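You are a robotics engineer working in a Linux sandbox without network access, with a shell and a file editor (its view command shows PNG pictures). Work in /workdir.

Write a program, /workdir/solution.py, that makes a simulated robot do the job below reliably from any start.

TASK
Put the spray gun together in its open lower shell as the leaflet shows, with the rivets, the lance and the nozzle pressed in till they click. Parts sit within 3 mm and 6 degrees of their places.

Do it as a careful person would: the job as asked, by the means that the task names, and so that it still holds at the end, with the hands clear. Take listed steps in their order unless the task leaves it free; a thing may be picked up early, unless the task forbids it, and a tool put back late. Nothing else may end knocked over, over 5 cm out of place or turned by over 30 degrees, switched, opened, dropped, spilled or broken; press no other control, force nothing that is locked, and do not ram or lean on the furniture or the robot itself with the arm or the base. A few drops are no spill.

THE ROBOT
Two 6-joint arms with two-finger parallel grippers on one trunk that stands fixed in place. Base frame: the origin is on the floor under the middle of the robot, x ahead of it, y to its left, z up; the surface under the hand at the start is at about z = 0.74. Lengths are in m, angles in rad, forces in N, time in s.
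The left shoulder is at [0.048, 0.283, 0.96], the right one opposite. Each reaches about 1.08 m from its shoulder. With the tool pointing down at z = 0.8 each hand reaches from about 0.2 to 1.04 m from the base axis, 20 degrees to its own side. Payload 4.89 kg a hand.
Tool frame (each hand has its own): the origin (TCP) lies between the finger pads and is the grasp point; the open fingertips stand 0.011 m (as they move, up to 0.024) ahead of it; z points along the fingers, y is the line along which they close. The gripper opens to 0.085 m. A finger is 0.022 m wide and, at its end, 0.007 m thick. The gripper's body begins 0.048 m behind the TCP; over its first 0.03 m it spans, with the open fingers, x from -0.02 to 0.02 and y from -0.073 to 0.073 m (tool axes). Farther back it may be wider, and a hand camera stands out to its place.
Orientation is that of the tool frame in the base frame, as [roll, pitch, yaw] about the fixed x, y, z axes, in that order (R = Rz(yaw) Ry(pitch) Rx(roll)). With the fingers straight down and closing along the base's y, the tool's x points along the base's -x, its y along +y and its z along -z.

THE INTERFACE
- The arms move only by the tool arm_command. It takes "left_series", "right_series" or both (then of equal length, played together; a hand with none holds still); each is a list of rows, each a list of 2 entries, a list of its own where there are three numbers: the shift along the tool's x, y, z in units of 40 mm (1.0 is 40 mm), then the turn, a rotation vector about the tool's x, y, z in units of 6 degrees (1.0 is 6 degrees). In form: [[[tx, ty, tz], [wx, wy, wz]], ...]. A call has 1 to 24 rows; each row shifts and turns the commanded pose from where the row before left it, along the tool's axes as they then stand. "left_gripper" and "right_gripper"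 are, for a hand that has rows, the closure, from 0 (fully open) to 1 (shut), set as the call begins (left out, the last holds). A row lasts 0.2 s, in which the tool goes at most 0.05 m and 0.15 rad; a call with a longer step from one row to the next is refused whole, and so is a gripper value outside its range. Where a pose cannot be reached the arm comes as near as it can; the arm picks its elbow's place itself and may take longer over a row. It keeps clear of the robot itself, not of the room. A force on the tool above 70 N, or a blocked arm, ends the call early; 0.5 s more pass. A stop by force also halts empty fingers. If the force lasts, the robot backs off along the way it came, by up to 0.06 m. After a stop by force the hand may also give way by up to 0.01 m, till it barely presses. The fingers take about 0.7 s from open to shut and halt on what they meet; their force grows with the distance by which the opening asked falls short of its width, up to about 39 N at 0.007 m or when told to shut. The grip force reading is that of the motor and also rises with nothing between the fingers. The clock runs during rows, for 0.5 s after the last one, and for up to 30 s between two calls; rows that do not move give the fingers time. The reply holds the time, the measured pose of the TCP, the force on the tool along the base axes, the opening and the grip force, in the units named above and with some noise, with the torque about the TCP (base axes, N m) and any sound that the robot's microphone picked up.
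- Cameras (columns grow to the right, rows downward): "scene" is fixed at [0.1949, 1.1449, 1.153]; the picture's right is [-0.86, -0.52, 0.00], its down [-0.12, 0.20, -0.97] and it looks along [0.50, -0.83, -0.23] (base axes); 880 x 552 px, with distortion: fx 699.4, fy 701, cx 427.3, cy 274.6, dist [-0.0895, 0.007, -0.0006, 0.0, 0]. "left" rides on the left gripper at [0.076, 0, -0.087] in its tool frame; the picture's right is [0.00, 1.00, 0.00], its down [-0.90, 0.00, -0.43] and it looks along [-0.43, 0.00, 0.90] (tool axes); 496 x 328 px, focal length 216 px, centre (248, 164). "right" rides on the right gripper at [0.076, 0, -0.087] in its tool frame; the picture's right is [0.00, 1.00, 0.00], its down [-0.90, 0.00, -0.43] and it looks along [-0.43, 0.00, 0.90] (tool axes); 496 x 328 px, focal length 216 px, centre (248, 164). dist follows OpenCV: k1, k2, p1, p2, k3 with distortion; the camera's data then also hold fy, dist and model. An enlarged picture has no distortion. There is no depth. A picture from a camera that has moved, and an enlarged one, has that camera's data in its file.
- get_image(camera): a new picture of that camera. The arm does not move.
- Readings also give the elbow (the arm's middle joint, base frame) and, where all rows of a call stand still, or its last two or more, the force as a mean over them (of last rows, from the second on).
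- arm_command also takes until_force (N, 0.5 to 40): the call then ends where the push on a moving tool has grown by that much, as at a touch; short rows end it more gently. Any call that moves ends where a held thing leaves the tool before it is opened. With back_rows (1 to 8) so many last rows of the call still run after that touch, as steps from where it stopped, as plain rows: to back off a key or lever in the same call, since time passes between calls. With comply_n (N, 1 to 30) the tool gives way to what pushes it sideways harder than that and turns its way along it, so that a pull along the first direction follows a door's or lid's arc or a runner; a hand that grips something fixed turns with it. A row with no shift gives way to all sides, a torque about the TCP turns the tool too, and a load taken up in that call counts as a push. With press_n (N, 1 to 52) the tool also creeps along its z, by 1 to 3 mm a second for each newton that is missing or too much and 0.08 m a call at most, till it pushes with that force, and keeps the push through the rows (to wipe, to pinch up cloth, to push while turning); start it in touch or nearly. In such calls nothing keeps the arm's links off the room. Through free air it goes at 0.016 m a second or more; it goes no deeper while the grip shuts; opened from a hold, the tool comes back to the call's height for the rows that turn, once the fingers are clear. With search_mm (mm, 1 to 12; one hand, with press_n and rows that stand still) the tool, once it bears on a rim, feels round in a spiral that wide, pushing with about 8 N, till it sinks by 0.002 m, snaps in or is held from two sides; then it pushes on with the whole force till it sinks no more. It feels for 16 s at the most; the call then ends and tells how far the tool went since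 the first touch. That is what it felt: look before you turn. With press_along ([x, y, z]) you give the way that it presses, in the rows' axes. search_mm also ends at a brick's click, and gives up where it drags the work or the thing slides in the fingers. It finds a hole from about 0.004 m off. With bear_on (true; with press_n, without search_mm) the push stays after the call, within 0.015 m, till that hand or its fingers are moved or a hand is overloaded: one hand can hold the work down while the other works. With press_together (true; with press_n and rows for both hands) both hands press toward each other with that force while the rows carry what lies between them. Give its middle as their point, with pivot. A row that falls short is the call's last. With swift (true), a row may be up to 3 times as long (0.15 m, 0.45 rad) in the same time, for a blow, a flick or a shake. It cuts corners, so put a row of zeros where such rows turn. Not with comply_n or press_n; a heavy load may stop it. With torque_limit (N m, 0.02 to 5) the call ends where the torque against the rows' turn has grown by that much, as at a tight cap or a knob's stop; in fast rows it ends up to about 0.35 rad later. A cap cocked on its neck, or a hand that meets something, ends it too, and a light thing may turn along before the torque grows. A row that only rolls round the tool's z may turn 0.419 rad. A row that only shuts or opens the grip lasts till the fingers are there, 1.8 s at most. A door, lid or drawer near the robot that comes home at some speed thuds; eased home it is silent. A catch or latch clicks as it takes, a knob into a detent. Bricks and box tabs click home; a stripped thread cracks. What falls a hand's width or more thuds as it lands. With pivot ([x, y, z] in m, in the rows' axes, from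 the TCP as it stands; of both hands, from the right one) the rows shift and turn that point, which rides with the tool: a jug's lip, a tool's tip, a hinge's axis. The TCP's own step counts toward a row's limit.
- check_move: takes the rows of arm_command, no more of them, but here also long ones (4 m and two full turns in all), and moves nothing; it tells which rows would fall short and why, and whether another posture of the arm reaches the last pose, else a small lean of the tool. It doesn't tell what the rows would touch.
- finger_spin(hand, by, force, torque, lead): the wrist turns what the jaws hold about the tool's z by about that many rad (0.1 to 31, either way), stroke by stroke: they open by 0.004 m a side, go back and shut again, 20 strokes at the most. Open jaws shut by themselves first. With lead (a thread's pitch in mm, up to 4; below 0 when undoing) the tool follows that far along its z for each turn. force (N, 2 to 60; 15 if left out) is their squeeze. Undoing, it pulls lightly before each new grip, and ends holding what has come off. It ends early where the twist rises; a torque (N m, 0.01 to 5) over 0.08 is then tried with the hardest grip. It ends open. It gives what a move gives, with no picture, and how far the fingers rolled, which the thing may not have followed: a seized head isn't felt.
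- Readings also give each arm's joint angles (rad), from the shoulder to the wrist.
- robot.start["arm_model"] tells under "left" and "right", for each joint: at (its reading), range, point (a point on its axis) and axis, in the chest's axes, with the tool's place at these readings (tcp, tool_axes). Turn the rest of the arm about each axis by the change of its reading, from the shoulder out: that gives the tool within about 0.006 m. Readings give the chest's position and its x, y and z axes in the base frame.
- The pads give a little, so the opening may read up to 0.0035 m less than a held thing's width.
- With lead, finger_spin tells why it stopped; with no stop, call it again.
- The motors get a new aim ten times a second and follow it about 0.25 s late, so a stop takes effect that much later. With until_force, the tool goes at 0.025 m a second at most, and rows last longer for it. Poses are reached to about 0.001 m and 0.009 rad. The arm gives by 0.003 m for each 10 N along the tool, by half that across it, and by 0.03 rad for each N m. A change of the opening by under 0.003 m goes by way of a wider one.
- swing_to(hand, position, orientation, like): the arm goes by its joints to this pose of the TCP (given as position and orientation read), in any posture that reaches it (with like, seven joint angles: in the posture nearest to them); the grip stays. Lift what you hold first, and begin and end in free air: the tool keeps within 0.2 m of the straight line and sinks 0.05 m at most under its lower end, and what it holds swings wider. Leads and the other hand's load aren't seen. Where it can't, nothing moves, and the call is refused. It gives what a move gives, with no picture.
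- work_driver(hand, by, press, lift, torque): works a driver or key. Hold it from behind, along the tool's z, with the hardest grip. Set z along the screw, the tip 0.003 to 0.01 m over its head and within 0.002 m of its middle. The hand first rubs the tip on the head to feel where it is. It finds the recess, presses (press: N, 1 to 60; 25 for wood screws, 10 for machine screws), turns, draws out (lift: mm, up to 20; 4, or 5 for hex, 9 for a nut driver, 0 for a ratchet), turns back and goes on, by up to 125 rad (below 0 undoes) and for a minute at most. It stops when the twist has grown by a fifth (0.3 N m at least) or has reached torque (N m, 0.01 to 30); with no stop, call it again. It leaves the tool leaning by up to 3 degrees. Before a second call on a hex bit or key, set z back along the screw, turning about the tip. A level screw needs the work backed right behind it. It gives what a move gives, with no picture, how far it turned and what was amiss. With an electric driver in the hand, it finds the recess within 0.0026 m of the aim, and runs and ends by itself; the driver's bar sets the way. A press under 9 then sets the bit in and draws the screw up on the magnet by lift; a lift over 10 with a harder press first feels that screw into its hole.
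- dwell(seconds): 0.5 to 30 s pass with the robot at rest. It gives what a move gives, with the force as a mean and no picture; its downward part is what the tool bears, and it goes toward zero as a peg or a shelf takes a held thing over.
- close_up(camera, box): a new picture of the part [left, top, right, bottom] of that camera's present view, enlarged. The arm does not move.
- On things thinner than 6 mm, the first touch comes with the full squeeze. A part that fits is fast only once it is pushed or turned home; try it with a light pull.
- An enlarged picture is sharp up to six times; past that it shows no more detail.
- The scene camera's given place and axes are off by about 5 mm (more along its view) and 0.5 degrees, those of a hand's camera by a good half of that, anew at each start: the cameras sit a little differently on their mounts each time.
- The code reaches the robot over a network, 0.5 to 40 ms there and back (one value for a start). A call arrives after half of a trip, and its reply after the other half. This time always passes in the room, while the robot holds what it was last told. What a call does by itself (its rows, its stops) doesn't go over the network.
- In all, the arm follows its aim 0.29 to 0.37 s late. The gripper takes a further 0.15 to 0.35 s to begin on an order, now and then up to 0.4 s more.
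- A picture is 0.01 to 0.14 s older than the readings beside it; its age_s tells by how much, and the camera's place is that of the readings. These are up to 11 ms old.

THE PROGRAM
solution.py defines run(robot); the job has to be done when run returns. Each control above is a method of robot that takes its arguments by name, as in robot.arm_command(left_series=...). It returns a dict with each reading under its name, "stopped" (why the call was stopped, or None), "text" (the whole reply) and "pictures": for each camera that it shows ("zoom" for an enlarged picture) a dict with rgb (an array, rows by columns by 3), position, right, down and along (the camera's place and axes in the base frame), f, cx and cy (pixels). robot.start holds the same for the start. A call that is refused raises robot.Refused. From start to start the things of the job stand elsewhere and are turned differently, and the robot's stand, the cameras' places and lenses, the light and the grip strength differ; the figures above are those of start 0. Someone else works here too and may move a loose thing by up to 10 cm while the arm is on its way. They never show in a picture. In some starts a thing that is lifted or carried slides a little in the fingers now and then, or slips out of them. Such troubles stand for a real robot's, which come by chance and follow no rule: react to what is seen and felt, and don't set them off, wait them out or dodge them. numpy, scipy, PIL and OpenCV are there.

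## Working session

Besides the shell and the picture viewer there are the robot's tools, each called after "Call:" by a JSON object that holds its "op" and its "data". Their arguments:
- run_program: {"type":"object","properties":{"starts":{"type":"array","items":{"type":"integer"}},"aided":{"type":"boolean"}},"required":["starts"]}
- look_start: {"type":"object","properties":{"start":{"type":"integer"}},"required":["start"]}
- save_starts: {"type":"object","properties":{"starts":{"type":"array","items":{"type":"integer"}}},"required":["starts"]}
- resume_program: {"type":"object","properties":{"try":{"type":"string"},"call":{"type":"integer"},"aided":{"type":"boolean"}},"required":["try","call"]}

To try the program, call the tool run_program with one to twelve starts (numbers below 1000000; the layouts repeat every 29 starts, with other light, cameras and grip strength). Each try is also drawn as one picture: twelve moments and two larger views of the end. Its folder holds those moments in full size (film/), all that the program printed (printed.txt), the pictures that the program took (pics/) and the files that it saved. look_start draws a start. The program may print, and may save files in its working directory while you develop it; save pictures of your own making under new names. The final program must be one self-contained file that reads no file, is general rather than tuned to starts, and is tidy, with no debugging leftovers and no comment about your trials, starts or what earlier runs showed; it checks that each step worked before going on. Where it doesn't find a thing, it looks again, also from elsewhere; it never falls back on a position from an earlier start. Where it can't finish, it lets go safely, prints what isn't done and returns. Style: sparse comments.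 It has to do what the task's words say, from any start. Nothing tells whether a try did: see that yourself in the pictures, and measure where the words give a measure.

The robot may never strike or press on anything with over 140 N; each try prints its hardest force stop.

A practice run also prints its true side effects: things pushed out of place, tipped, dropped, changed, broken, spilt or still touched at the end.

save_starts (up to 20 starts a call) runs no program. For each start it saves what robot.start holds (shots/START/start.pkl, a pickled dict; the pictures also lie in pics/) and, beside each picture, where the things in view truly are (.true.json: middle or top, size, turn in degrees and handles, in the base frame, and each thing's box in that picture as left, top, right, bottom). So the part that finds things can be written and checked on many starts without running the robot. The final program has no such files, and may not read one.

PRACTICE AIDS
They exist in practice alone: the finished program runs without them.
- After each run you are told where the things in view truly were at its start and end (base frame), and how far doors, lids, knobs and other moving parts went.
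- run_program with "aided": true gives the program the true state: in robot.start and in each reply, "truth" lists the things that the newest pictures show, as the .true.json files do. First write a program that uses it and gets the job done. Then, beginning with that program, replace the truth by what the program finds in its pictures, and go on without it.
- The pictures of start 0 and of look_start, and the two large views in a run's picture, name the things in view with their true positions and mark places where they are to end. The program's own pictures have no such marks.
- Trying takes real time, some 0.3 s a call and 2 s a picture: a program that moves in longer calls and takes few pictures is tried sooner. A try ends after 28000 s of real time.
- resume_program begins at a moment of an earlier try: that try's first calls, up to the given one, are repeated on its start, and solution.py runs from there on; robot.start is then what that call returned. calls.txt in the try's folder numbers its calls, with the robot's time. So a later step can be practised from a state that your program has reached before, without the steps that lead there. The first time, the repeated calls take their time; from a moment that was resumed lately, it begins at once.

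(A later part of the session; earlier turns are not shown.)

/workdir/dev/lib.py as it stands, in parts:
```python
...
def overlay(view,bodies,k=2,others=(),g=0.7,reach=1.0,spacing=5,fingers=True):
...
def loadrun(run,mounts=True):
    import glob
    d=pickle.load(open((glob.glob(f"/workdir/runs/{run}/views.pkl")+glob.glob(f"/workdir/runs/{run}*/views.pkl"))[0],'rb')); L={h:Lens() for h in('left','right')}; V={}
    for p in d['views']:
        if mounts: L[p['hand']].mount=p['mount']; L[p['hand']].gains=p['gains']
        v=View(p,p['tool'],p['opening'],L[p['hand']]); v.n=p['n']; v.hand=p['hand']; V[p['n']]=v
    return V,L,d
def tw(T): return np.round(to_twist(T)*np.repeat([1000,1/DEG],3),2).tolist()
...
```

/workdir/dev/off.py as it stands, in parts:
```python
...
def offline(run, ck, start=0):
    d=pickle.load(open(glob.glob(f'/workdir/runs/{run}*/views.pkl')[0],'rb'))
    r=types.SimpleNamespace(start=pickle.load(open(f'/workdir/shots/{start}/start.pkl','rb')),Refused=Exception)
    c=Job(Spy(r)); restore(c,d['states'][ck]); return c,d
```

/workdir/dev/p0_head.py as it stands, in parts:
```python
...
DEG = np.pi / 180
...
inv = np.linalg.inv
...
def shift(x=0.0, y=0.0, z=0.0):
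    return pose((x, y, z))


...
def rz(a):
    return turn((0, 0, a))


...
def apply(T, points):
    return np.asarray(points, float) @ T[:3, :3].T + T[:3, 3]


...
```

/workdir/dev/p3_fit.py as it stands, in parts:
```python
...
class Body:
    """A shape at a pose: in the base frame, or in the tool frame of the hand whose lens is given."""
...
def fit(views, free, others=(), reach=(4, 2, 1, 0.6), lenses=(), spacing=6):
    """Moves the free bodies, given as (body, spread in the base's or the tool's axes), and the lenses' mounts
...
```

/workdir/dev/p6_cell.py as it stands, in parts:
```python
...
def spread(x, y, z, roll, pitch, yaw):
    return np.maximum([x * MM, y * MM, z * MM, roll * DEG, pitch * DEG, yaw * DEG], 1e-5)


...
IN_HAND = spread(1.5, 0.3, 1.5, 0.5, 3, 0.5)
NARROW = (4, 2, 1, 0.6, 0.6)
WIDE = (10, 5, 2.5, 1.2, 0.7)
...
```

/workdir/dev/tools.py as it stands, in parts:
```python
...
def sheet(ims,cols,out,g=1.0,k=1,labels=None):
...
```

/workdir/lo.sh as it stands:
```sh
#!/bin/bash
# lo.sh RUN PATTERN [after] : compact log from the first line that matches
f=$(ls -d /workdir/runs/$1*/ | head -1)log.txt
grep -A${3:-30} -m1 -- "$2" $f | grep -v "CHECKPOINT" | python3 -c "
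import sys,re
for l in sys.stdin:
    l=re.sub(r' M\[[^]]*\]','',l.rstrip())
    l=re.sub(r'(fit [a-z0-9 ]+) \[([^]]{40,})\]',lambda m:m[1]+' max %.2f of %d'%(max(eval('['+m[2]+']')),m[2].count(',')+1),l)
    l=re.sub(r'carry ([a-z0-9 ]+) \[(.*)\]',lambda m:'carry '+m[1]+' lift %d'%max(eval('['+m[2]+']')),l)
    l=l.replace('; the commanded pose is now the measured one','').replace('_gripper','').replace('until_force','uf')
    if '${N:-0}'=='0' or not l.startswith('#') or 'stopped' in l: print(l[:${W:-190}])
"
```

```bash
cd /workdir; cat dev/p5_arm.py; sed -n 265,450p runs/043_start28/calls.txt | cut -c1-140
```

```text
# ---------------------------------------------------------------- arms

STILL = np.zeros(6)
DOWN = ry(np.pi)


class Trouble(Exception):
    """The job can't go on."""


class Mishap(Exception):
    """A step went wrong in a way that another try may mend."""


class Kinematics:
    def __init__(self, start, name):
        model = start['arm_model'][name]
        chest = pose(start['chest position'], np.transpose(start['chest axes']))
        self.real = np.flatnonzero(norm(model['axis'], axis=1) > 0.5)
        self.rest, self.limits = np.array(model['at'])[self.real], np.array(model['range'])[self.real]
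        self.points = apply(chest, model['point'])[self.real]
        self.axes = unit(model['axis'])[self.real] @ chest[:3, :3].T
        self.tool = chest @ pose(model['tcp'], np.transpose(model['tool_axes']))

    def forward(self, q):
        T, axes, points = np.eye(4), [], []
        for axis, point, angle in zip(self.axes, self.points, q - self.rest):
            axes.append(T[:3, :3] @ axis)
            points.append(apply(T, point))
            R = cv2.Rodrigues(axis * angle)[0]
            T = T @ pose(point - R @ point, R)
        T = T @ self.tool
        return T, np.c_[np.cross(axes, T[:3, 3] - np.array(points)), axes].T

    def solve(self, target):
        """The joint angles for this pose with the elbow up and the wrist as at rest, or None."""
        q = self.rest.copy()
        for _ in range(30):
            T, J = self.forward(q)
            error = np.r_[target[:3, 3] - T[:3, 3], cv2.Rodrigues(target[:3, :3] @ T[:3, :3].T)[0].ravel()]
            if norm(error) < 1e-3:
                q[5] = wrap(q[5])
                return q
            step = J.T @ np.linalg.solve(J @ J.T + 1e-4 * np.eye(6), error)
            q += step * min(1, 0.6 / abs(step).max())
            q[2] = max(q[2], 0.1)
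        return None

    def ease(self, target):
        """How far (rad) the joints stay from their stops and from the stretched arm; below 0 if out of reach."""
        q = self.solve(target)
        if q is None:
            return -1.0
        room = np.minimum(q - self.limits[:, 0], self.limits[:, 1] - q) + [0, 0, 0, 0, 0, 0.2]
        return min(room.min(), 0.6 * abs(np.sin(q[4])) + 0.12)

    def route(self, start, end):
        """Poses along the straight way that turn the wrist the way round that its stops allow."""
        a, b = self.solve(start), self.solve(end)
        if a is None or b is None or abs(a[5] - b[5]) < 2:
            return [end]
        return [pose((start + k * (end - start))[:3, 3], self.forward(a + k * (b - a))[0][:3, :3])
                for k in (1 / 3, 2 / 3)] + [end]


class Arm:
    """aim: the commanded pose; load: the part in the hand, held: its pose in the tool frame, span: its width there."""

    def __init__(self, cell, name, park):
        self.cell, self.name, self.park = cell, name, pose(park) @ DOWN
        self.kinematics = Kinematics(cell.robot.start, name)
        self.lens = Lens()
        self.aim = self.tool
        self.load = self.held = self.span = None

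    def reading(self, key):
        return np.array(self.cell.latest[f'{self.name}_{key}'])

    @property
    def tool(self):
        return pose(self.reading('position'), Rotation.from_euler('xyz', self.reading('orientation')).as_matrix())

    @property
    def opening(self):
        return float(self.reading('grip_width'))

    def command(self, twists, opening=None, **options):
        """One call; keeps track of the commanded pose and returns why it stopped early, or None."""
        options[f'{self.name}_series'] = [[list(x[:3] / 0.04), list(x[3:] / (6 * DEG))] for x in twists]
        if opening is not None:
            options[f'{self.name}_gripper'] = closure_for(opening)
        reply = self.cell.latest = self.cell.robot.arm_command(**options)
        self.cell.snaps += 'snap' in str(reply.get('heard'))
        for x in twists:
            self.aim = self.aim @ from_twist(x)
        short = reply['stopped'] or ('out of reach' if 'out of reach' in reply['text'] else None)
        if short:
            self.aim = self.tool
        if self.load:
            part = self.load
            part.T = self.tool @ self.held
            if self.opening < self.span - 0.004:
                self.load, self.span = part if self.opening > 0.002 else None, self.opening
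                raise Mishap(f'the {part.name} slipped')
        return short

    def move(self, *path, step=0.04, rest=0, **options):
        """Runs through these poses; returns why it stopped early, or None."""
        stops = waypoints([self.aim, *path], step)
        twists = [to_twist(inv(a) @ b) for a, b in zip(stops, stops[1:])] + [STILL] * rest
        for i in range(0, len(twists), 24):
            stopped = self.command(twists[i:i + 24], **options)
            if stopped:
                return stopped
        return None

    def reach(self, *path, **options):
        """Runs through these poses and makes sure that it came to rest at the last."""
        stopped = self.move(*path, rest=4, **options)
        if not stopped and gap(self.tool, path[-1])[0] > 0.006:
            stopped = self.move(rest=4)
        miss, twist = gap(self.tool, path[-1])
        if stopped or miss > 0.012 or twist > 4 * DEG:
            raise Mishap(f'the {self.name} hand did not arrive')

    def travel(self, target, opening=None):
        """Goes to a pose by way of a height that clears what lies on the table."""
        start, end = self.aim, target
        if norm((start - end)[:2, 3]) > 0.03:
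            start, end = (above(T, max(self.cell.table + 0.105 - T[2, 3], 0)) for T in (start, end))
        self.reach(start, *self.kinematics.route(start, end), target, step=0.045, opening=opening)

    def settle(self, target, within=0.4 * MM, point=(0, 0, 0), tries=6):
        """Corrects the pose till this point of the tool is where the target puts it."""
        for _ in range(tries):
            miss = norm(apply(self.tool, point) - apply(target, point))
            if miss < within and gap(self.tool, target)[1] < 0.5 * DEG:
                break
            self.move(between(self.tool, target, 0.8) @ inv(self.tool) @ self.aim, step=0.005, rest=3)

    def grip(self, opening):
        self.load = None
        self.command([STILL] * 7, opening)

    def picture(self, points=None):
        """A whole view, or an enlarged one round these points."""
        robot = self.cell.robot
        if points is None:
            picture = robot.get_image(camera=self.name)['pictures'][self.name]
        else:
            seen = apply(inv(self.tool @ self.lens.mount), points)
            size = np.array([WIDTH, HEIGHT])
            pixels = np.clip(size / 2 + FOCAL * seen[:, :2] / np.maximum(seen[:, 2:], 0.02), 0, size)
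            half = size / 2 * np.clip((np.ptp(pixels, axis=0) * 1.1 / size).max() + 0.03, 1 / 6, 1)
            middle = np.clip((pixels.min(0) + pixels.max(0)) / 2, half, size - half)
            window = [float(v) for v in (*(middle - half), *(middle + half))]
            picture = robot.close_up(camera=self.name, box=window)['pictures']['zoom']
        axes = frame((0, 0, 0), picture['along'], picture['right'])[:3, :3] @ CAMERA[:3, :3].T
        return View(picture, pose(self.reading('position'), axes), self.opening, self.lens)


def closure_for(opening):
    return float(np.interp(opening, [0, 0.0083, 0.0173, 0.034, 0.059, 0.085], [1, 0.9, 0.8, 0.6, 0.3, 0]))


def waypoints(path, step):
    """Poses no more than a step apart through these."""
    stops = path[:1]
    for here, target in zip(path, path[1:]):
        length, angle = gap(here, target)
        count = int(max(length / step, angle / min(0.14, 8 * step)) + 0.999)
        stops += [between(here, target, (k + 1) / count) for k in range(count)]
    return stops
265 404.6 s arm_command
266 406.2 s arm_command
267 408.0 s arm_command
268 408.1 s close_up
269 410.1 s arm_command
270 410.1 s close_up
271 412.6 s arm_command
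272 412.6 s close_up
273 415.7 s arm_command
274 415.7 s close_up
275 417.8 s arm_command
276 417.8 s close_up
277 420.1 s arm_command
278 420.1 s close_up
279 422.3 s arm_command
280 422.4 s close_up
281 430.0 s arm_command
282 433.8 s arm_command
283 433.8 s close_up
284 433.9 s close_up
285 433.9 s close_up
286 433.9 s close_up
287 436.2 s arm_command
288 438.6 s arm_command
289 441.1 s arm_command
290 446.5 s arm_command
291 449.5 s arm_command
292 452.9 s arm_command
293 455.4 s arm_command
294 456.8 s arm_command
295 458.8 s arm_command
296 458.8 s close_up
297 458.9 s close_up
298 458.9 s close_up
299 459.0 s close_up
300 463.2 s arm_command
301 467.1 s arm_command
302 467.1 s close_up
303 469.3 s arm_command
304 469.3 s close_up
305 479.2 s arm_command
306 480.0 s arm_command
307 480.1 s close_up
308 482.0 s arm_command
309 483.4 s arm_command
310 485.8 s arm_command
311 488.4 s arm_command
312 490.1 s arm_command
313 494.9 s arm_command
314 496.6 s arm_command
315 498.9 s arm_command
316 500.3 s arm_command
317 502.3 s arm_command
318 502.3 s close_up
319 507.9 s arm_command
320 508.9 s arm_command
321 514.4 s arm_command
322 515.8 s arm_command
323 515.8 s close_up
324 515.9 s close_up
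325 515.9 s close_up
326 515.9 s close_up
327 518.2 s arm_command
328 519.6 s arm_command
329 521.1 s arm_command
330 523.5 s arm_command
331 526.1 s arm_command
332 531.6 s arm_command
333 536.2 s arm_command
334 538.6 s arm_command
335 540.0 s arm_command
336 542.1 s arm_command
337 542.1 s close_up
338 542.1 s close_up
339 542.2 s close_up
340 542.2 s close_up
341 548.2 s arm_command
342 549.2 s arm_command
343 552.3 s arm_command
344 552.3 s close_up
345 554.3 s arm_command
346 555.7 s arm_command
347 558.1 s arm_command
348 560.7 s arm_command
349 562.4 s arm_command
350 567.6 s arm_command
351 567.6 s close_up
352 567.7 s close_up
353 567.7 s close_up
354 569.1 s arm_command
355 571.1 s arm_command
356 571.1 s close_up
357 571.2 s close_up
358 571.2 s close_up
359 572.8 s arm_command
360 574.8 s arm_command
361 574.8 s close_up
362 574.8 s close_up
363 574.9 s close_up
364 576.4 s arm_command
365 578.2 s arm_command
366 579.6 s arm_command
367 581.1 s arm_command
368 582.4 s arm_command
369 583.8 s arm_command
370 583.9 s close_up
371 583.9 s close_up
372 583.9 s close_up
373 585.2 s arm_command
374 587.0 s arm_command
375 587.0 s close_up
376 587.1 s close_up
377 587.1 s close_up
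378 588.8 s arm_command
379 590.0 s arm_command
380 591.5 s arm_command
381 591.5 s close_up
382 591.5 s close_up
383 591.6 s close_up
384 593.2 s arm_command
385 594.7 s arm_command
386 596.1 s arm_command
387 597.5 s arm_command
388 598.9 s arm_command
389 600.4 s arm_command
390 601.6 s arm_command
391 603.0 s arm_command
392 603.1 s close_up
393 603.1 s close_up
394 603.1 s close_up
395 604.4 s arm_command
396 606.2 s arm_command
397 606.2 s close_up
398 606.3 s close_up
399 606.3 s close_up
400 608.0 s arm_command
401 609.4 s arm_command
402 610.7 s arm_command
403 612.1 s arm_command
404 612.1 s close_up
405 612.2 s close_up
406 612.2 s close_up
407 613.9 s arm_command
408 615.3 s arm_command
409 616.7 s arm_command
410 618.1 s arm_command
411 619.5 s arm_command
412 620.9 s arm_command
413 620.9 s close_up
414 621.0 s close_up
415 621.0 s close_up
416 622.6 s arm_command
417 624.1 s arm_command
418 625.5 s arm_command
419 626.9 s arm_command
420 628.4 s arm_command
421 630.3 s arm_command
422 632.1 s arm_command
423 632.2 s close_up
424 632.2 s close_up
425 632.2 s close_up
426 634.0 s arm_command
427 638.4 s arm_command
428 640.1 s arm_command
429 641.7 s arm_command
430 643.3 s arm_command
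431 645.0 s arm_command
432 646.6 s arm_command
433 648.2 s arm_command
434 649.9 s arm_command
435 650.9 s arm_command
436 653.7 s arm_command
437 655.1 s arm_command
438 656.9 s arm_command
439 660.1 s arm_command
440 661.5 s arm_command
441 664.5 s arm_command
442 664.6 s get_image
443 667.6 s arm_command
444 670.4 s arm_command
445 670.5 s get_image
446 673.3 s arm_command
```

```bash
cd /workdir; W=200 ./lo.sh 043_start28 'MISHAP the gun is not' 40; cat sh.py; python3 sh.py 043_start28 351,356,361,375,404,423,424,425 4 0.6
```

```text
   MISHAP the gun is not where it was
   carry rivet 1 lift 35
#426 t634.0 r n3 {'uf': 15} p[741.8, 101.8, 825.1] F[0.9, -0.9, -1.0] w12.3 g24
#427 t638.4 r n23 {} p[723.8, -132.3, 806.9] F[1.3, -0.2, 4.0] w12.3 g24 stops so far: 1, the hardest at 91 N| stopped in row 20 (right hand): the force on the tool passed its limit at 91 N (the readi
   MISHAP the right hand did not arrive
   carry rivet 1 lift 21
#428 t640.1 r n9 {} p[724.3, -131.8, 806.6] F[0.2, -2.0, 5.0] w12.3 g24 stops so far: 2, the hardest at 92 N| stopped in row 6 (right hand): the force on the tool passed its limit at 92 N (the reading
   MISHAP the right hand did not arrive
   carry rivet 1 lift 21
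#429 t641.7 r n9 {} p[724.3, -134.8, 806.3] F[1.4, -0.3, 4.5] w12.3 g24 stops so far: 3, the hardest at 94 N| stopped in row 6 (right hand): the force on the tool passed its limit at 94 N (the reading
   MISHAP the right hand did not arrive
   carry rivet 1 lift 21
#430 t643.3 r n9 {} p[724.8, -134.1, 806.5] F[0.5, -0.6, 5.6] w12.3 g24 stops so far: 4, the hardest at 95 N| stopped in row 6 (right hand): the force on the tool passed its limit at 95 N (the reading
   MISHAP the right hand did not arrive
   carry rivet 1 lift 21
#431 t645.0 r n9 {} p[724.9, -135.1, 806.7] F[0.7, -0.3, 9.0] w12.3 g24 stops so far: 5, the hardest at 95 N| stopped in row 6 (right hand): the force on the tool passed its limit at 89 N (the reading
   MISHAP the right hand did not arrive
   carry rivet 1 lift 21
#432 t646.6 r n9 {} p[725.9, -135.6, 806.6] F[1.2, -1.0, 7.0] w12.3 g24 stops so far: 6, the hardest at 95 N| stopped in row 6 (right hand): the force on the tool passed its limit at 95 N (the reading
   MISHAP the right hand did not arrive
   TROUBLE pressing in rivet 1 too much went wrong
   carry rivet 1 lift 21
#433 t648.2 r n9 {} p[726.7, -135.3, 806.6] F[0.8, -0.4, 5.8] w12.3 g24 stops so far: 7, the hardest at 95 N| stopped in row 6 (right hand): the force on the tool passed its limit at 95 N (the reading
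   carry rivet 1 lift 21
#434 t649.9 r n9 {} p[725.6, -135.7, 806.6] F[0.7, -0.8, 7.9] w12.3 g24 stops so far: 8, the hardest at 95 N| stopped in row 6 (right hand): the force on the tool passed its limit at 93 N (the reading
#435 t650.9 r n20 {'uf': 4} p[725.8, -135.9, 806.8] F[0.3, 0.9, 5.4] w12.3 g24 stops so far: 8, the hardest at 95 N| stopped in row 2 (right hand): |
#436 t653.7 r n7 {'right': 0.76} p[724.8, -136.7, 806.5] F[-0.1, -0.9, 5.9] w19.5 g0 stops so far: 8, the hardest at 95 N|
#437 t655.1 r n4 {} p[741.7, -139.5, 825.2] F[0.5, 0.1, 0.4] w19.5 g0 stops so far: 8, the hardest at 95 N|
#438 t656.9 r n7 {'right': 0.0} p[766.8, -147.1, 856.1] F[-0.5, -0.7, -0.7] w85.1 g0 right hand out of reach, approached as far as the arm can: row 3 (row 3: joint 3 at its end (1 is at the shoulder);
#439 t660.1 r n11 {'right': 0.0} p[581.2, -359.0, 980.4] F[-0.4, -0.1, -0.1] w85.1 g0 stops so far: 8, the hardest at 95 N|
#440 t661.5 l n4 {'left': 0.0} p[563.0, 358.5, 978.7] F[1.1, -0.5, -0.1] w84.6 g0 stops so far: 8, the hardest at 95 N|
#441 t664.5 l n12 {'left': 0.0} p[741.9, 100.3, 1059.3] F[0.1, -0.2, -0.2] w84.6 g0 stops so far: 8, the hardest at 95 N|
#443 t667.6 l n12 {} p[561.7, 357.2, 977.4] F[-0.7, 0.1, -0.1] w84.6 g0 stops so far: 8, the hardest at 95 N|
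#444 t670.4 r n11 {'right': 0.0} p[741.6, -150.6, 1061.0] F[-0.6, 0.4, -0.5] w85.1 g0 stops so far: 8, the hardest at 95 N|
#!/usr/bin/env python3
# sh.py RUN from to [cols] [scale] : sheet of the program's pictures
import sys
exec(open('/workdir/dev/lib.py').read())
V,L,d=loadrun(sys.argv[1])
if ',' in sys.argv[2]: ns=[int(x) for x in sys.argv[2].split(',') if x]; rest=sys.argv[3:]
else: ns=[n for n in sorted(V) if int(sys.argv[2])<=n<=int(sys.argv[3])]; rest=sys.argv[4:]
cols=int(rest[0]) if rest else 4; k=float(rest[1]) if len(rest)>1 else 0.8
print(ns); tl.sheet([V[n].rgb for n in ns],cols,'s1.png',0.7,k,ns)
[351, 356, 361, 375, 404, 423, 424, 425]
```

View /workdir/pics/s1.png

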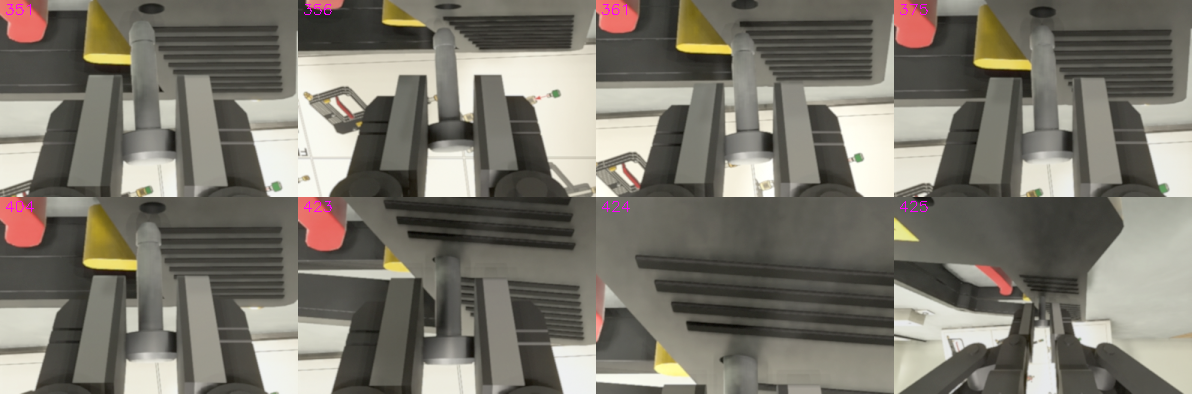

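```bash
cd /workdir; cat dev/x_dev.py | head -120; cat dev/lib.py dev/off.py; cat dev/x_drop.py; cat dev/e13.py; cat dev/e9.py
```

```text
# ---- development only
import pickle, time


class Spy:
    def __init__(s, robot):
        s.r = robot; s.start = robot.start; s.Refused = robot.Refused; s.n = 0; s.truth = {}
    def __getattr__(s, k):
        f = getattr(s.r, k)
        def g(**kw):
            r = f(**kw); s.n += 1
            for t in r.get('truth') or []:
                TRUTH.append((s.n, t['name'], t.get('centre'), t.get('yaw')))
            if k not in ('get_image', 'close_up'):
                h = 'left' if ('left_series' in kw or kw.get('hand') == 'left') else 'right'
                opts = {a: (round(b, 2) if isinstance(b, float) else b) for a, b in kw.items() if not a.endswith('series') and a != 'press_along'}
                extra = ' '.join(l.split('the force on the tool changed by')[0][:160] + '|' for l in r['text'].split('\n') if not l.startswith(('right_', 'chest', 'left_', 't:', 'left joints', 'right joints')))
                if h + '_position' in r:
                    LOG.append('#%d t%.1f %s n%d %s p%s F%s M%s w%.1f g%.0f %s' % (s.n, r['t'], h[0], len(kw.get(h + '_series', [])), opts, np.round(np.array(r[h + '_position']) * 1000, 1).tolist(), r[h + '_ft_force'], r[h + '_moment'], r[h + '_grip_width'] * 1000, r[h + '_gripper_force'], extra or ''))
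                TEXTS.append((s.n, r.get('text')))
            return r
        return g


LOG, TEXTS, VIEWS, TRUTH = [], [], [], []
_picture = Arm.picture


def spy_picture(self, points=None):
    v = _picture(self, points)
    VIEWS.append(dict(n=self.cell.robot.n, hand=self.name, rgb=v.rgb, f=v.f, cx=v.centre[0] + .5, cy=v.centre[1] + .5, tool=v.tool, opening=v.opening, mount=self.lens.mount.copy(), gains=self.lens.gains.copy()))
    v.n = self.cell.robot.n
    return v


Arm.picture = spy_picture


def fmt(T):
    return '[%.2f %.2f %.2f yaw %.2f tilt %.2f %.2f]' % (*(T[:3, 3] * 1000), heading(T) / DEG, *(T[2, :2] / DEG))


def tw(T):
    return np.round(to_twist(T) * np.repeat([1000, 1 / DEG], 3), 2).tolist()


def note(*a):
    LOG.append('   ' + ' '.join(str(x) for x in a))


def dump(**more):
    open('log.txt', 'w').write('\n'.join(LOG) + '\n')
    pickle.dump(dict(views=VIEWS, texts=TEXTS, truth=TRUTH, **more), open('views.pkl', 'wb'))


STATES = {}


def checkpoint(c, name):
    st = dict(table=c.table, lens={a.name: (a.lens.mount, a.lens.gains) for a in (c.left, c.right)},
              parts={p.name: (p.T, p.seat) for p in c.parts}, n=c.robot.n, name=name,
              hands={a.name: (a.load.name if a.load else None, a.held, a.span) for a in (c.left, c.right)},
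              doubt={p.name: (bool(p.doubtful), p.taken_from) for p in c.parts})
    STATES[name] = pickle.loads(pickle.dumps(st))
    note('CHECKPOINT', name, c.robot.n)


def restore(c, st):
    c.table = st['table']; c.robot.n = st['n']
    if 'top shell' not in st['parts']:
        c.parts.remove(c.top); c.gun.name, c.gun.shape = 'gun', top_shell(32)
    by = {p.name: p for p in c.parts}
    for a in (c.left, c.right):
        a.lens.mount, a.lens.gains = st['lens'][a.name]
        n, a.held, a.span = st['hands'][a.name]; a.load = by.get(n)
    for p in c.parts:
        p.T, p.seat = st['parts'][p.name]
        p.doubtful, p.taken_from = st['doubt'][p.name]
    if c.nozzle.T is not None:
        c.rack.shape = rack(False)


import traceback
_note = note
CUR = []


def note(*a):
    _note(*a)
    if a[0] == 'MISHAP' and CUR:
        checkpoint(CUR[0], 'm%d' % CUR[0].robot.n)


def verdict(c):
    """True places against the gun's frame, from a last look."""
    seen = {}
    for arm, y in ((c.left, 0.1), (c.right, -0.15)):
        c.make_way(arm)
        arm.travel(shift(0.74, y, 1.06) @ DOWN, opening=0.085)
        for t in c.robot.get_image(camera=arm.name).get('truth') or []:
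            if 'centre' in t and 'lead' not in t['name'] and 'plug' not in t['name']:
                seen[t['name'], tuple(np.round(t['centre'], 2)) if 'rivet' in t['name'] else 0] = t
        arm.travel(arm.park)
    note('AFTER', [(t['name'], t['centre'], t['yaw'], t['tilt']) for t in seen.values()])
    g = seen.get(('lower gun shell', 0))
    if g:
        G = shift(*g['centre'][:2], 0.74) @ rz(g['yaw'] * DEG)
        note('INGUN', ' | '.join('%s %s %d' % (t['name'].split()[-1], ','.join('%.0f' % v for v in apply(inv(G), t['centre']) * 1000), wrap((t['yaw'] - g['yaw']) * DEG) / DEG) for t in seen.values()))


def dev_run(robot, state=None, first=0, last=99, recover=False):
    c = Job(Spy(robot)); CUR.append(c)
    if state:
        restore(c, state)
    try:
        for k, (name, step) in enumerate(c.steps()):
            if first <= k <= last:
                if recover and k == first:
import sys, pickle
sys.path.insert(0,'/workdir/dev')
import tools as tl
for f in ('p0_head','p1_shape','p2_parts','p3_fit','p4_find'):
    exec(compile(open(f'/workdir/dev/{f}.py').read(), f, 'exec'))
def views6(d,names,lenses):
    out=[]
    for n in names:
        p=d[n]; out.append(View(p, tl.camT(p)@inv(CAMERA), 0.085, lenses[p['hand']])); out[-1].name=n
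    return out
def lenses0():
    L={h:Lens() for h in ('left','right')}
    for h in L: L[h].mount=CAMERA@tl.M0[h]
    return L
def overlay(view,bodies,k=2,others=(),g=0.7,reach=1.0,spacing=5,fingers=True):
    im=cv2.resize(tl.gam(view.rgb,g),None,fx=k,fy=k,interpolation=cv2.INTER_CUBIC)
    sc=Scenery(view,list(bodies)+list(others)+([Body(finger_shape(view.opening),np.eye(4),view.lens)] if fingers else []))
    for b in bodies:
        m=Matches(view,b,sc,reach*MM,spacing)
        if not m.count: continue
        px=view.pixels(apply(b.seen_from(view),m.points)); e=m.errors()[0]
        for p,t,ee,tr in zip(px,m.target,e,m.trust):
            ok=abs(ee)<0.2*MM+0.7*m.pixel and tr>0.2
            cv2.circle(im,tuple(np.int32(((p+.5)*k-.5)*16)),18,(0,255,0) if ok else (255,0,255),-1,cv2.LINE_AA,4)
    return im
FLAT=np.array([20*MM,20*MM,1e-5,1e-5,1e-5,0.3])
FREE=np.array([20*MM]*3+[0.3]*3)
def fmt(T):
    return '%8.2f %8.2f %8.2f  yaw %7.2f tilt %.2f %.2f'%(*(T[:3,3]*1000),heading(T)/DEG,*(T[2,:2]/DEG))
def loadrun(run,mounts=True):
    import glob
    d=pickle.load(open((glob.glob(f"/workdir/runs/{run}/views.pkl")+glob.glob(f"/workdir/runs/{run}*/views.pkl"))[0],'rb')); L={h:Lens() for h in('left','right')}; V={}
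    for p in d['views']:
        if mounts: L[p['hand']].mount=p['mount']; L[p['hand']].gains=p['gains']
        v=View(p,p['tool'],p['opening'],L[p['hand']]); v.n=p['n']; v.hand=p['hand']; V[p['n']]=v
    return V,L,d
def tw(T): return np.round(to_twist(T)*np.repeat([1000,1/DEG],3),2).tolist()
LEVEL=np.array([20*MM,20*MM,3*MM,0.001,0.001,0.3])
import json,glob
def truth(s):
    out={}
    for f in sorted(glob.glob(f'/workdir/shots/{s}/pics/*.true.json')):
        d=json.load(open(f))
        for t in (d if isinstance(d,list) else d.get('things',d)):
            if t['name']=='push rivet': out.setdefault('rivets',set()).add(tuple(t['centre']))
            else: out[t['name']]=t
    return out
PIPE_OFF=inv(shift(.789,.301,.751)@rz(130*DEG))@shift(.8886,.2882,.751)@rz(-64.93*DEG)
def poses(t):
    P=lambda n,z:shift(*t[n]['centre'][:2],z)@rz(t[n]['yaw']*DEG)
    o={}
    for k,n,z,off in (('lower','lower gun shell',.74,np.eye(4)),('top','top gun shell',.74,np.eye(4)),('pipe','gun valve pipe',.751,PIPE_OFF),('trigger','gun trigger',.74,at_mm(-4.8,49.2)),('lock','trigger lock',.74,at_mm(15.3,0)),('lance','short lance',.7515,rz(-105.7*DEG))):
        if n in t: o[k]=P(n,z)@off
    return o
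# offline Job from a checkpoint
import pickle, glob, sys, types
src=''.join(open(f'/workdir/dev/{f}.py').read() for f in 'p0_head p1_shape p2_parts p3_fit p4_find p5_arm p6_cell p7_job x_dev'.split())
exec(compile(src,'all','exec'))
def note(*a): print('  ',*a)
def offline(run, ck, start=0):
    d=pickle.load(open(glob.glob(f'/workdir/runs/{run}*/views.pkl')[0],'rb'))
    r=types.SimpleNamespace(start=pickle.load(open(f'/workdir/shots/{start}/start.pkl','rb')),Refused=Exception)
    c=Job(Spy(r)); restore(c,d['states'][ck]); return c,d


# ---- development only: lets go of each part once on its way
DROPS = {}
_reach = Arm.reach
_insert = Cell.insert
INSERTING = []


def drop_insert(self, arm, joint):
    INSERTING.append(1)
    try:
        return _insert(self, arm, joint)
    finally:
        INSERTING.clear()


def drop_reach(self, *path, **options):
    part = self.load
    if part is not None and INSERTING and part.name in DROPS and len(path) > 2:
        share = DROPS.pop(part.name)
        k = max(1, int(round(share * len(path))))
        self.move(*path[:k], rest=2, **options)
        note('DROP', part.name, share, fmt(part.T))
        self.load = None
        self.command([STILL] * 3, self.opening + 0.006)
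        self.move(above(self.aim, 0.002), rest=3)
        self.load = part
        self.command([STILL] * 5, 0)
    return _reach(self, *path, **options)


Arm.reach = drop_reach
Cell.insert = drop_insert


def plan_drops(robot, names, salt=0):
    rng = np.random.default_rng(int(abs(sum(robot.start['left_joint angles'])) * 1000) + salt)
    for name in names:
        DROPS[name] = round(float(min(1, rng.uniform(0.05, 1.25))), 2)
    note('DROPS', DROPS)


def run(robot):
    plan_drops(robot, ['trigger lock', 'rivet 1', 'rivet 2', 'rivet 3', 'rivet 4', 'rivet 5'], 1)
    dev_run(robot)


def run(robot):
    dev_run(robot)
```

```bash
cd /workdir; cat dev/p3_fit.py; grep -n -A14 'def rivet' dev/p2_parts.py; grep -n 'HOLES\|TIP_DOWN' dev/p2_parts.py
```

```text
# ---------------------------------------------------------------- fitting models to pictures

CAMERA = frame((0.076, 0, -0.087), (-0.4293, 0, 0.9032), (0, 1, 0))
FOCAL, WIDTH, HEIGHT = 215.64, 496, 328
BRIGHT, REDNESS, YELLOWNESS, GREENNESS, PALLOR, BLUENESS, TINT = range(7)
CHANNELS = np.float32([[1 / 3, 1 / 3, 1 / 3], [1, -0.5, -0.5], [0.5, 0.5, -1], [-1.4, 1.5, -0.7],
                       [0.7, 0.7, -0.8], [-2, -1, 3], [-2.2, -2.2, 4.4]])
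HUE = {RED: REDNESS, YELLOW: YELLOWNESS, GREEN: GREENNESS, WHITE: PALLOR}
SHADE = {HOLE: 0, BLACK: 1}


class Lens:
    """How a hand's camera sits on the tool, and the gains that make its table grey."""

    def __init__(self):
        self.mount = CAMERA.copy()
        self.gains = np.ones(3, np.float32)


class View:
    def __init__(self, picture, tool, opening, lens):
        self.rgb = picture['rgb']
        self.f, self.centre = picture['f'], np.array([picture['cx'], picture['cy']]) - 0.5
        self.tool, self.opening, self.lens = tool, opening, lens
        self.fingers = Body(finger_shape(opening), np.eye(4), lens)
        self.blurred = {}

    @property
    def camera(self):
        return self.tool @ self.lens.mount

    def pixels(self, seen):
        return self.centre + self.f * seen[..., :2] / np.maximum(seen[..., 2:], 0.005)

    def project(self, points):
        return self.pixels(apply(inv(self.camera), points))

    def rays(self, pixels):
        return np.concatenate([(pixels - self.centre) / self.f, np.ones_like(pixels[..., :1])], -1)

    def inside(self, pixels, margin):
        return ((pixels > margin) & (pixels < np.array(self.rgb.shape[1::-1]) - 1 - margin)).all(-1)

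    def colours(self, blur):
        if blur not in self.blurred:
            self.blurred[blur] = cv2.GaussianBlur(self.rgb * self.lens.gains, (0, 0), blur)
        return self.blurred[blur]


class Body:
    """A shape at a pose: in the base frame, or in the tool frame of the hand whose lens is given."""

    def __init__(self, shape, T, held_by=None):
        self.shape, self.T, self.held_by = shape, T, held_by
        self.pivot = np.eye(4)

    @property
    def middle(self):
        return apply(self.T, self.shape.middle)

    @property
    def dots(self):
        return apply(self.T, self.shape.dots)

    def seen_from(self, view):
        return inv(view.lens.mount if self.held_by is view.lens else view.camera) @ self.T


class Scenery:
    """The faces that a view sees from the front."""

    def __init__(self, view, bodies):
        self.view = view
        starts, ends, owner, planes, stuff = [], [], [], [], []
        count = 0
        for body in bodies:
            s, T = body.shape, body.seen_from(view)
            normals = s.normals @ T[:3, :3].T
            offset = (normals * apply(T, s.anchors)).sum(1)
            front = offset < -1e-7
            keep = front[s.owner]
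            starts.append(view.pixels(apply(T, s.corners[keep])))
            ends.append(view.pixels(apply(T, s.following[keep])))
            owner.append(count + (np.cumsum(front) - 1)[s.owner[keep]])
            planes.append(normals[front] / offset[front, None])
            stuff.append(s.stuff[front])
            count += front.sum()
        self.a, self.b = np.float32(np.concatenate(starts)), np.float32(np.concatenate(ends))
        self.first = np.flatnonzero(np.diff(np.concatenate(owner), prepend=-1))
        self.planes, self.stuff = np.concatenate(planes), np.concatenate(stuff)

    def nearest(self, pixels):
        """The depth and the stuff of the nearest face at each pixel."""
        u, v = np.float32(pixels).T[:, :, None]
        a, d = self.a, self.b - self.a
        slope = d[:, 0] / np.where(d[:, 1] == 0, np.float32(1), d[:, 1])
        crossed = ((a[:, 1] > v) != (self.b[:, 1] > v)) & (u < a[:, 0] + (v - a[:, 1]) * slope)
        nearness = np.logical_xor.reduceat(crossed, self.first, 1) * (self.view.rays(pixels) @ self.planes.T)
        best = nearness.max(1)
        return 1 / np.maximum(best, 1e-3), np.where(best > 0, self.stuff[nearness.argmax(1)], TABLE)


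def contrast(ahead, behind):
    """The channel that shows an edge between two stuffs, and its sign (0: either); None if there is none."""
    if ahead == behind or FINGER in (ahead, behind):
        return None
    for ground, channel in ((WHITE, BLUENESS), (TABLE, TINT)):
        if {ahead, behind} == {GREY, ground}:
            return channel, 1 if ahead == GREY else -1
    if HOLE not in (ahead, behind):
        for stuff, channel in HUE.items():
            if stuff in (ahead, behind):
                return channel, 1 if stuff == ahead else -1
    return BRIGHT, np.sign(SHADE.get(ahead, 2) - SHADE.get(behind, 2))


CONTRAST = np.array([[contrast(a, b) or (-1, 0) for b in range(FINGER + 1)] for a in range(FINGER + 1)])


def outline_samples(view, body, scenery, spacing):
    """Points on the body's visible edges: in its frame, in the picture, their normals, contrast and weight."""
    s, T = body.shape, body.seen_from(view)
    front = ((s.normals @ T[:3, :3].T) * apply(T, s.anchors)).sum(1) < 0
    marked = (s.one == s.other) | (s.stuff[s.one] != s.stuff[s.other])
    use = (front[s.one] != front[s.other]) | (marked & front[s.one])
    use &= (apply(T, s.a)[:, 2] > 0.02) & (apply(T, s.b)[:, 2] > 0.02) & (s.weight > 0)
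    a, b = s.a[use], s.b[use]
    run = view.pixels(apply(T, b)) - view.pixels(apply(T, a))
    length = np.minimum(norm(run, axis=1), 3000) + 1e-9
    total = np.cumsum(length)
    marks = np.arange(spacing / 2, total[-1] if len(total) else 0, spacing)
    k = np.searchsorted(total, marks)
    points = b[k] + (a[k] - b[k]) * ((total[k] - marks) / length[k])[:, None]
    seen = apply(T, points)
    pixels = view.pixels(seen)
    keep = view.inside(pixels, 5)
    keep[keep] = scenery.nearest(pixels[keep])[0] > seen[keep, 2] - 0.4 * MM
    points, pixels, k = points[keep], pixels[keep], k[keep]
    normals = unit(run[k][:, ::-1] * [1, -1])
    kind = CONTRAST[scenery.nearest(pixels + 1.5 * normals)[1], scenery.nearest(pixels - 1.5 * normals)[1]]
    keep = kind[:, 0] >= 0
    return points[keep], pixels[keep], normals[keep], kind[keep], s.weight[use][k][keep]


def find_edges(view, pixels, normals, kind, reach):
    """How far along each normal the picture's edge lies (px), and how strong it is."""
    blur = 0.7 if reach < 8 else 1.3
    steps = np.arange(-int(reach) - 2, int(reach) + 3)
    line = pixels[:, None] + steps[:, None] * normals[:, None]
    aside = 1.5 * normals[:, None, ::-1] * [1, -1]
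    profile = sum(cv2.remap(view.colours(blur), np.float32(line + k * aside), None, cv2.INTER_LINEAR,
                            borderMode=cv2.BORDER_REPLICATE) for k in (-1, 0, 1)) / 3
    rows = np.arange(len(pixels))
    change = (profile[:, 2:] - profile[:, :-2]) * blur
    slope = (change * CHANNELS[kind[:, 0], None]).sum(2)
    slope = np.where(kind[:, 1:] == 0, abs(slope), slope * kind[:, 1:]) + (kind[:, :1] == TINT) * abs(change.mean(2))
    left, mid, right = slope[:, :-2], slope[:, 1:-1], slope[:, 2:]
    merit = np.where((mid >= left) & (mid > right), np.maximum(mid, 0), 0)
    best = (merit * np.exp(-0.5 * (steps[2:-2] / (0.7 * reach)) ** 2)).argmax(1)
    left, mid, right = left[rows, best], mid[rows, best], right[rows, best]
    fine = np.clip(0.5 * (left - right) / np.minimum(left - 2 * mid + right, -1e-6), -0.5, 0.5)
    return steps[2:-2][best] + fine, merit[rows, best]


class Matches:
    """Edge points of one body paired with edges in one view."""

    def __init__(self, view, body, scenery, reach, spacing):
        self.view, self.body = view, body
        self.points, pixels, self.normals, kind, self.weight = outline_samples(view, body, scenery, spacing)
        self.count = len(pixels)
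        if self.count:
            depth = np.median(apply(body.seen_from(view), self.points)[:, 2])
            self.pixel = depth / view.f
            offset, strength = find_edges(view, pixels, self.normals, kind, np.clip(reach / self.pixel, 2, 60))
            self.target = pixels + offset[:, None] * self.normals
            self.trust = strength ** 2 / (strength ** 2 + 8.0 ** 2)

    def errors(self):
        """Distances (m) to the matched edges, and their slopes by the body's pose and by the camera's mount."""
        T = self.body.seen_from(self.view)
        seen = apply(T, self.points)
        error = ((self.view.pixels(seen) - self.target) * self.normals).sum(1) * seen[:, 2] / self.view.f
        slope = np.c_[self.normals, -(self.normals * seen[:, :2]).sum(1) / seen[:, 2]]
        local, arms = slope @ (T @ self.body.pivot)[:3, :3], apply(inv(self.body.pivot), self.points)
        return error, np.c_[local, np.cross(arms, local)], -np.c_[slope, np.cross(seen, slope)]


def fit(views, free, others=(), reach=(4, 2, 1, 0.6), lenses=(), spacing=6):
    """Moves the free bodies, given as (body, spread in the base's or the tool's axes), and the lenses' mounts
    till the models' edges lie on the pictures'. Returns the share of each body's edges that then agree."""
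    bodies = [body for body, _ in free]
    for body in bodies:
        body.pivot = inv(body.T) @ pose((0, 0, 0) if body.held_by else body.middle)
    homes = [body.T @ body.pivot for body in bodies] + [CAMERA] * len(lenses)
    spread = np.concatenate([s for _, s in free] + [[4 * MM] * 3 + [0.5 * DEG] * 3] * len(lenses))
    matches = []
    for width in reach:
        matches = []
        for view in views:
            scenery = Scenery(view, [*bodies, *others, view.fingers])
            matches += [Matches(view, body, scenery, width * MM, spacing) for body in bodies]
        matches = [m for m in matches if m.count]
        for share in (0.6, 0.4, 0.25, 0.2):
            now = [body.T @ body.pivot for body in bodies] + [lens.mount for lens in lenses]
            H = np.diag(spread ** -2.0)
            g = H @ np.concatenate([to_twist(inv(home) @ T) for home, T in zip(homes, now)])
            for m in matches:
                error, by_body, by_mount = m.errors()
                J = np.zeros((m.count, len(spread)))
                k = 6 * bodies.index(m.body)
                J[:, k:k + 6] = by_body
                if m.view.lens in lenses:
                    k = 6 * (len(bodies) + lenses.index(m.view.lens))
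                    J[:, k:k + 6] = by_mount
                scale = max(share * width * MM, 0.5 * m.pixel)
                w = m.weight * m.trust / (1 + (error / scale) ** 2) ** 2 / (1.5 * m.pixel + 0.3 * MM) ** 2
                H += J.T @ (J * w[:, None])
                g += J.T @ (w * error)
            step = -np.linalg.solve(H, g).reshape(-1, 6)
            for body, x in zip(bodies, step):
                body.T = body.T @ body.pivot @ from_twist(x) @ inv(body.pivot)
            for lens, x in zip(lenses, step[len(bodies):]):
                lens.mount = lens.mount @ from_twist(x)
    return [agreement([m for m in matches if m.body is body]) for body in bodies]


def agreement(matches):
    hits = sum((m.weight * (abs(m.errors()[0]) < 0.2 * MM + 0.7 * m.pixel) * (m.trust > 0.2)).sum() for m in matches)
    return hits / (sum(m.weight.sum() for m in matches) + 5)

83:def rivet():
84-    return Shape().lathe(RIVET_HEAD, GREY, ALONG_X).lathe([(0, 2.8), (23.3, 2.8), (26, 1.6)], GREY, ALONG_X).done()
85-
86-
87-def rack(loaded):
88-    s = Shape().prism([box(-120, 120, -20, 20)], 0, 22, TABLE, weight=0.4, foot=0, lid=WHITE)
89-    for x in (-143.5, 120):
90-        s.prism([box(x, x + 23.5, -12, 12)], 0, 2.5, TABLE, weight=0.4, foot=0, lid=WHITE)
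91-    if loaded:
92-        s.lathe(NOZZLE_CAP, GREEN, RACK_NOZZLE @ ALONG_X, weight=2)
93-        for place in RACK_RIVETS:
94-            s.lathe(RIVET_HEAD, GREY, place @ TIP_DOWN @ ALONG_X)
95-    return s.done()
96-
97-
10:HOLES = [(56.1, -7.5), (20.2, 79.1), (-38.1, -74.9), (-90.8, 76.6), (-69.6, 46.7)]
18:TIP_DOWN = rz(np.pi) @ ry(np.pi / 2)
25:    for x, y in HOLES:
35:    for x, y in HOLES:
94:            s.lathe(RIVET_HEAD, GREY, place @ TIP_DOWN @ ALONG_X)
```

```bash
cd /workdir; cat > /tmp/h1.py <<'E'
exec(open('/workdir/dev/off.py').read())
import tools as tl
_l={}
src=open('/workdir/dev/lib.py').read()
exec(src[src.index('def overlay'):src.index('FLAT=np')]); exec(src[src.index('def loadrun'):src.index('def tw(')])
V,L,d=loadrun('043_start28')
print(d['states'].keys())
c,d=offline('043_start28',[k for k in d['states']][0],28)
arm=c.right; part=c.rivets[0]
hold=part.holds[-1]
held0=inv(hold.T)
gun=Body(c.gun.shape, shift(.7463,.0458,.73935)@rz(89.85*DEG))
ims=[]
for n in (351,361,375,404,420 if 420 in V else 413):
    v=V[n]
    b=Body(part.shape,held0.copy(),v.lens)
    ims.append(overlay(v,[b],1,[gun]))
    for sp,reach in ((IN_HAND,NARROW),(spread(1.5,1,1.5,3,3,3),NARROW),(spread(3,2,3,6,6,6),WIDE)):
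        b=Body(part.shape,held0.copy(),v.lens)
        s=fit([v],[(b,sp)],[gun],reach)
        print(n,np.round(s,2),tw(b.T@inv(held0)), 'tip',np.round((apply(b.T,(.026,0,0))-apply(held0,(.026,0,0)))*1000,1))
    ims.append(overlay(v,[b],1,[gun]))
tl.sheet(ims[:6],3,'s1.png',1,0.9)
print([t for t in d['truth'] if 'rivet' in t[1] and t[0] in (344,351,375,404) and t[2][0]<.9])
E
python3 /tmp/h1.py
```

```text
Traceback (most recent call last):
  File "/tmp/h1.py", line 2, in <module>
    import tools as tl
ModuleNotFoundError: No module named 'tools'
```

View /workdir/pics/s1.png

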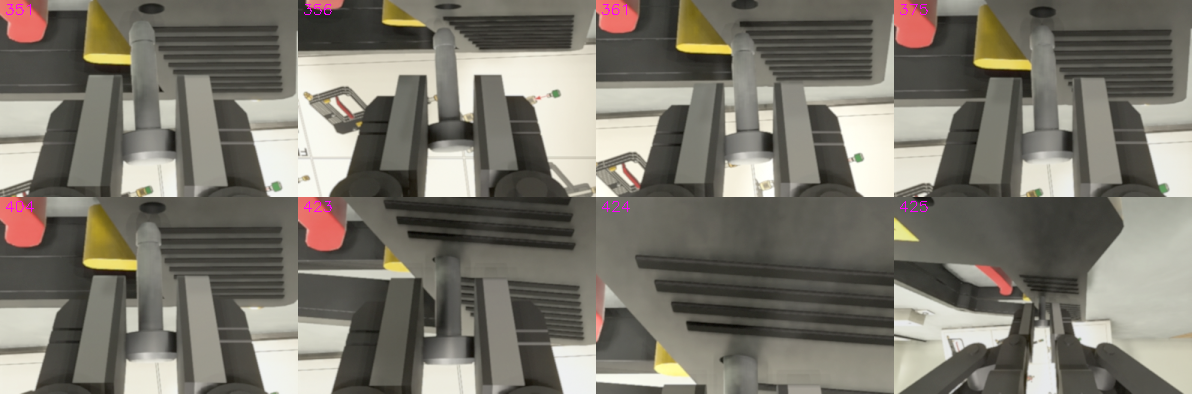

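```bash
cd /workdir; sed -i '1a sys.path.insert(0,"/workdir/dev")' /tmp/h1.py; python3 /tmp/h1.py
```

```text
dict_keys(['m265', 'm425', 'm427', 'm428', 'm429', 'm430', 'm431', 'm432'])
351 [0.34] [0.31, -0.11, 0.22, 0.16, 0.79, 0.0] tip [ 0.9 -0.2  0. ]
351 [0.6] [0.38, 0.27, 0.22, 1.48, 0.88, -2.4] tip [ 1.  -1.3  0. ]
351 [0.8] [0.73, 0.51, -0.81, 2.03, 1.87, -3.76] tip [ 2.  -1.8 -1.3]
361 [0.36] [0.38, -0.09, 0.18, 0.13, 0.72, -0.0] tip [ 0.9 -0.2  0. ]
361 [0.55] [0.38, 0.17, 0.32, 1.28, 0.56, -1.85] tip [ 0.8 -1.2  0.2]
361 [0.68] [0.31, 0.47, -0.33, 1.94, 1.86, -3.61] tip [ 1.6 -1.7 -0.8]
375 [0.39] [0.46, -0.06, 0.29, 0.09, 0.43, -0.01] tip [ 0.8 -0.1  0.2]
375 [0.61] [0.15, 0.24, 0.22, 1.17, 1.12, -2.02] tip [ 0.9 -1.1 -0. ]
375 [0.74] [0.26, 0.4, -0.78, 1.47, 2.59, -2.79] tip [ 2.1 -1.3 -1.4]
404 [0.44] [0.3, 0.0, 0.24, 0.02, 0.74, -0.02] tip [ 0.8 -0.   0.1]
404 [0.45] [0.29, 0.16, 0.13, 0.46, 0.9, -1.09] tip [ 0.9 -0.4 -0.1]
404 [0.78] [-0.28, 0.29, -1.58, 0.71, 4.56, -1.71] tip [ 3.  -0.6 -2.7]
413 [0.38] [0.33, 0.01, 0.19, 0.0, 0.89, -0.01] tip [1. 0. 0.]
413 [0.41] [0.33, 0.13, 0.18, 0.35, 0.87, -0.87] tip [ 1.  -0.3 -0. ]
413 [0.71] [-0.57, 0.29, -1.68, 0.67, 5.37, -1.78] tip [ 3.3 -0.6 -3. ]
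[(344, 'push rivet', [0.699, -0.131, 0.745], 73.0), (351, 'push rivet', [0.752, 0.101, 0.793], 76.0), (375, 'push rivet', [0.762, 0.103, 0.789], 77.0), (404, 'push rivet', [0.761, 0.102, 0.79], 76.0)]
```

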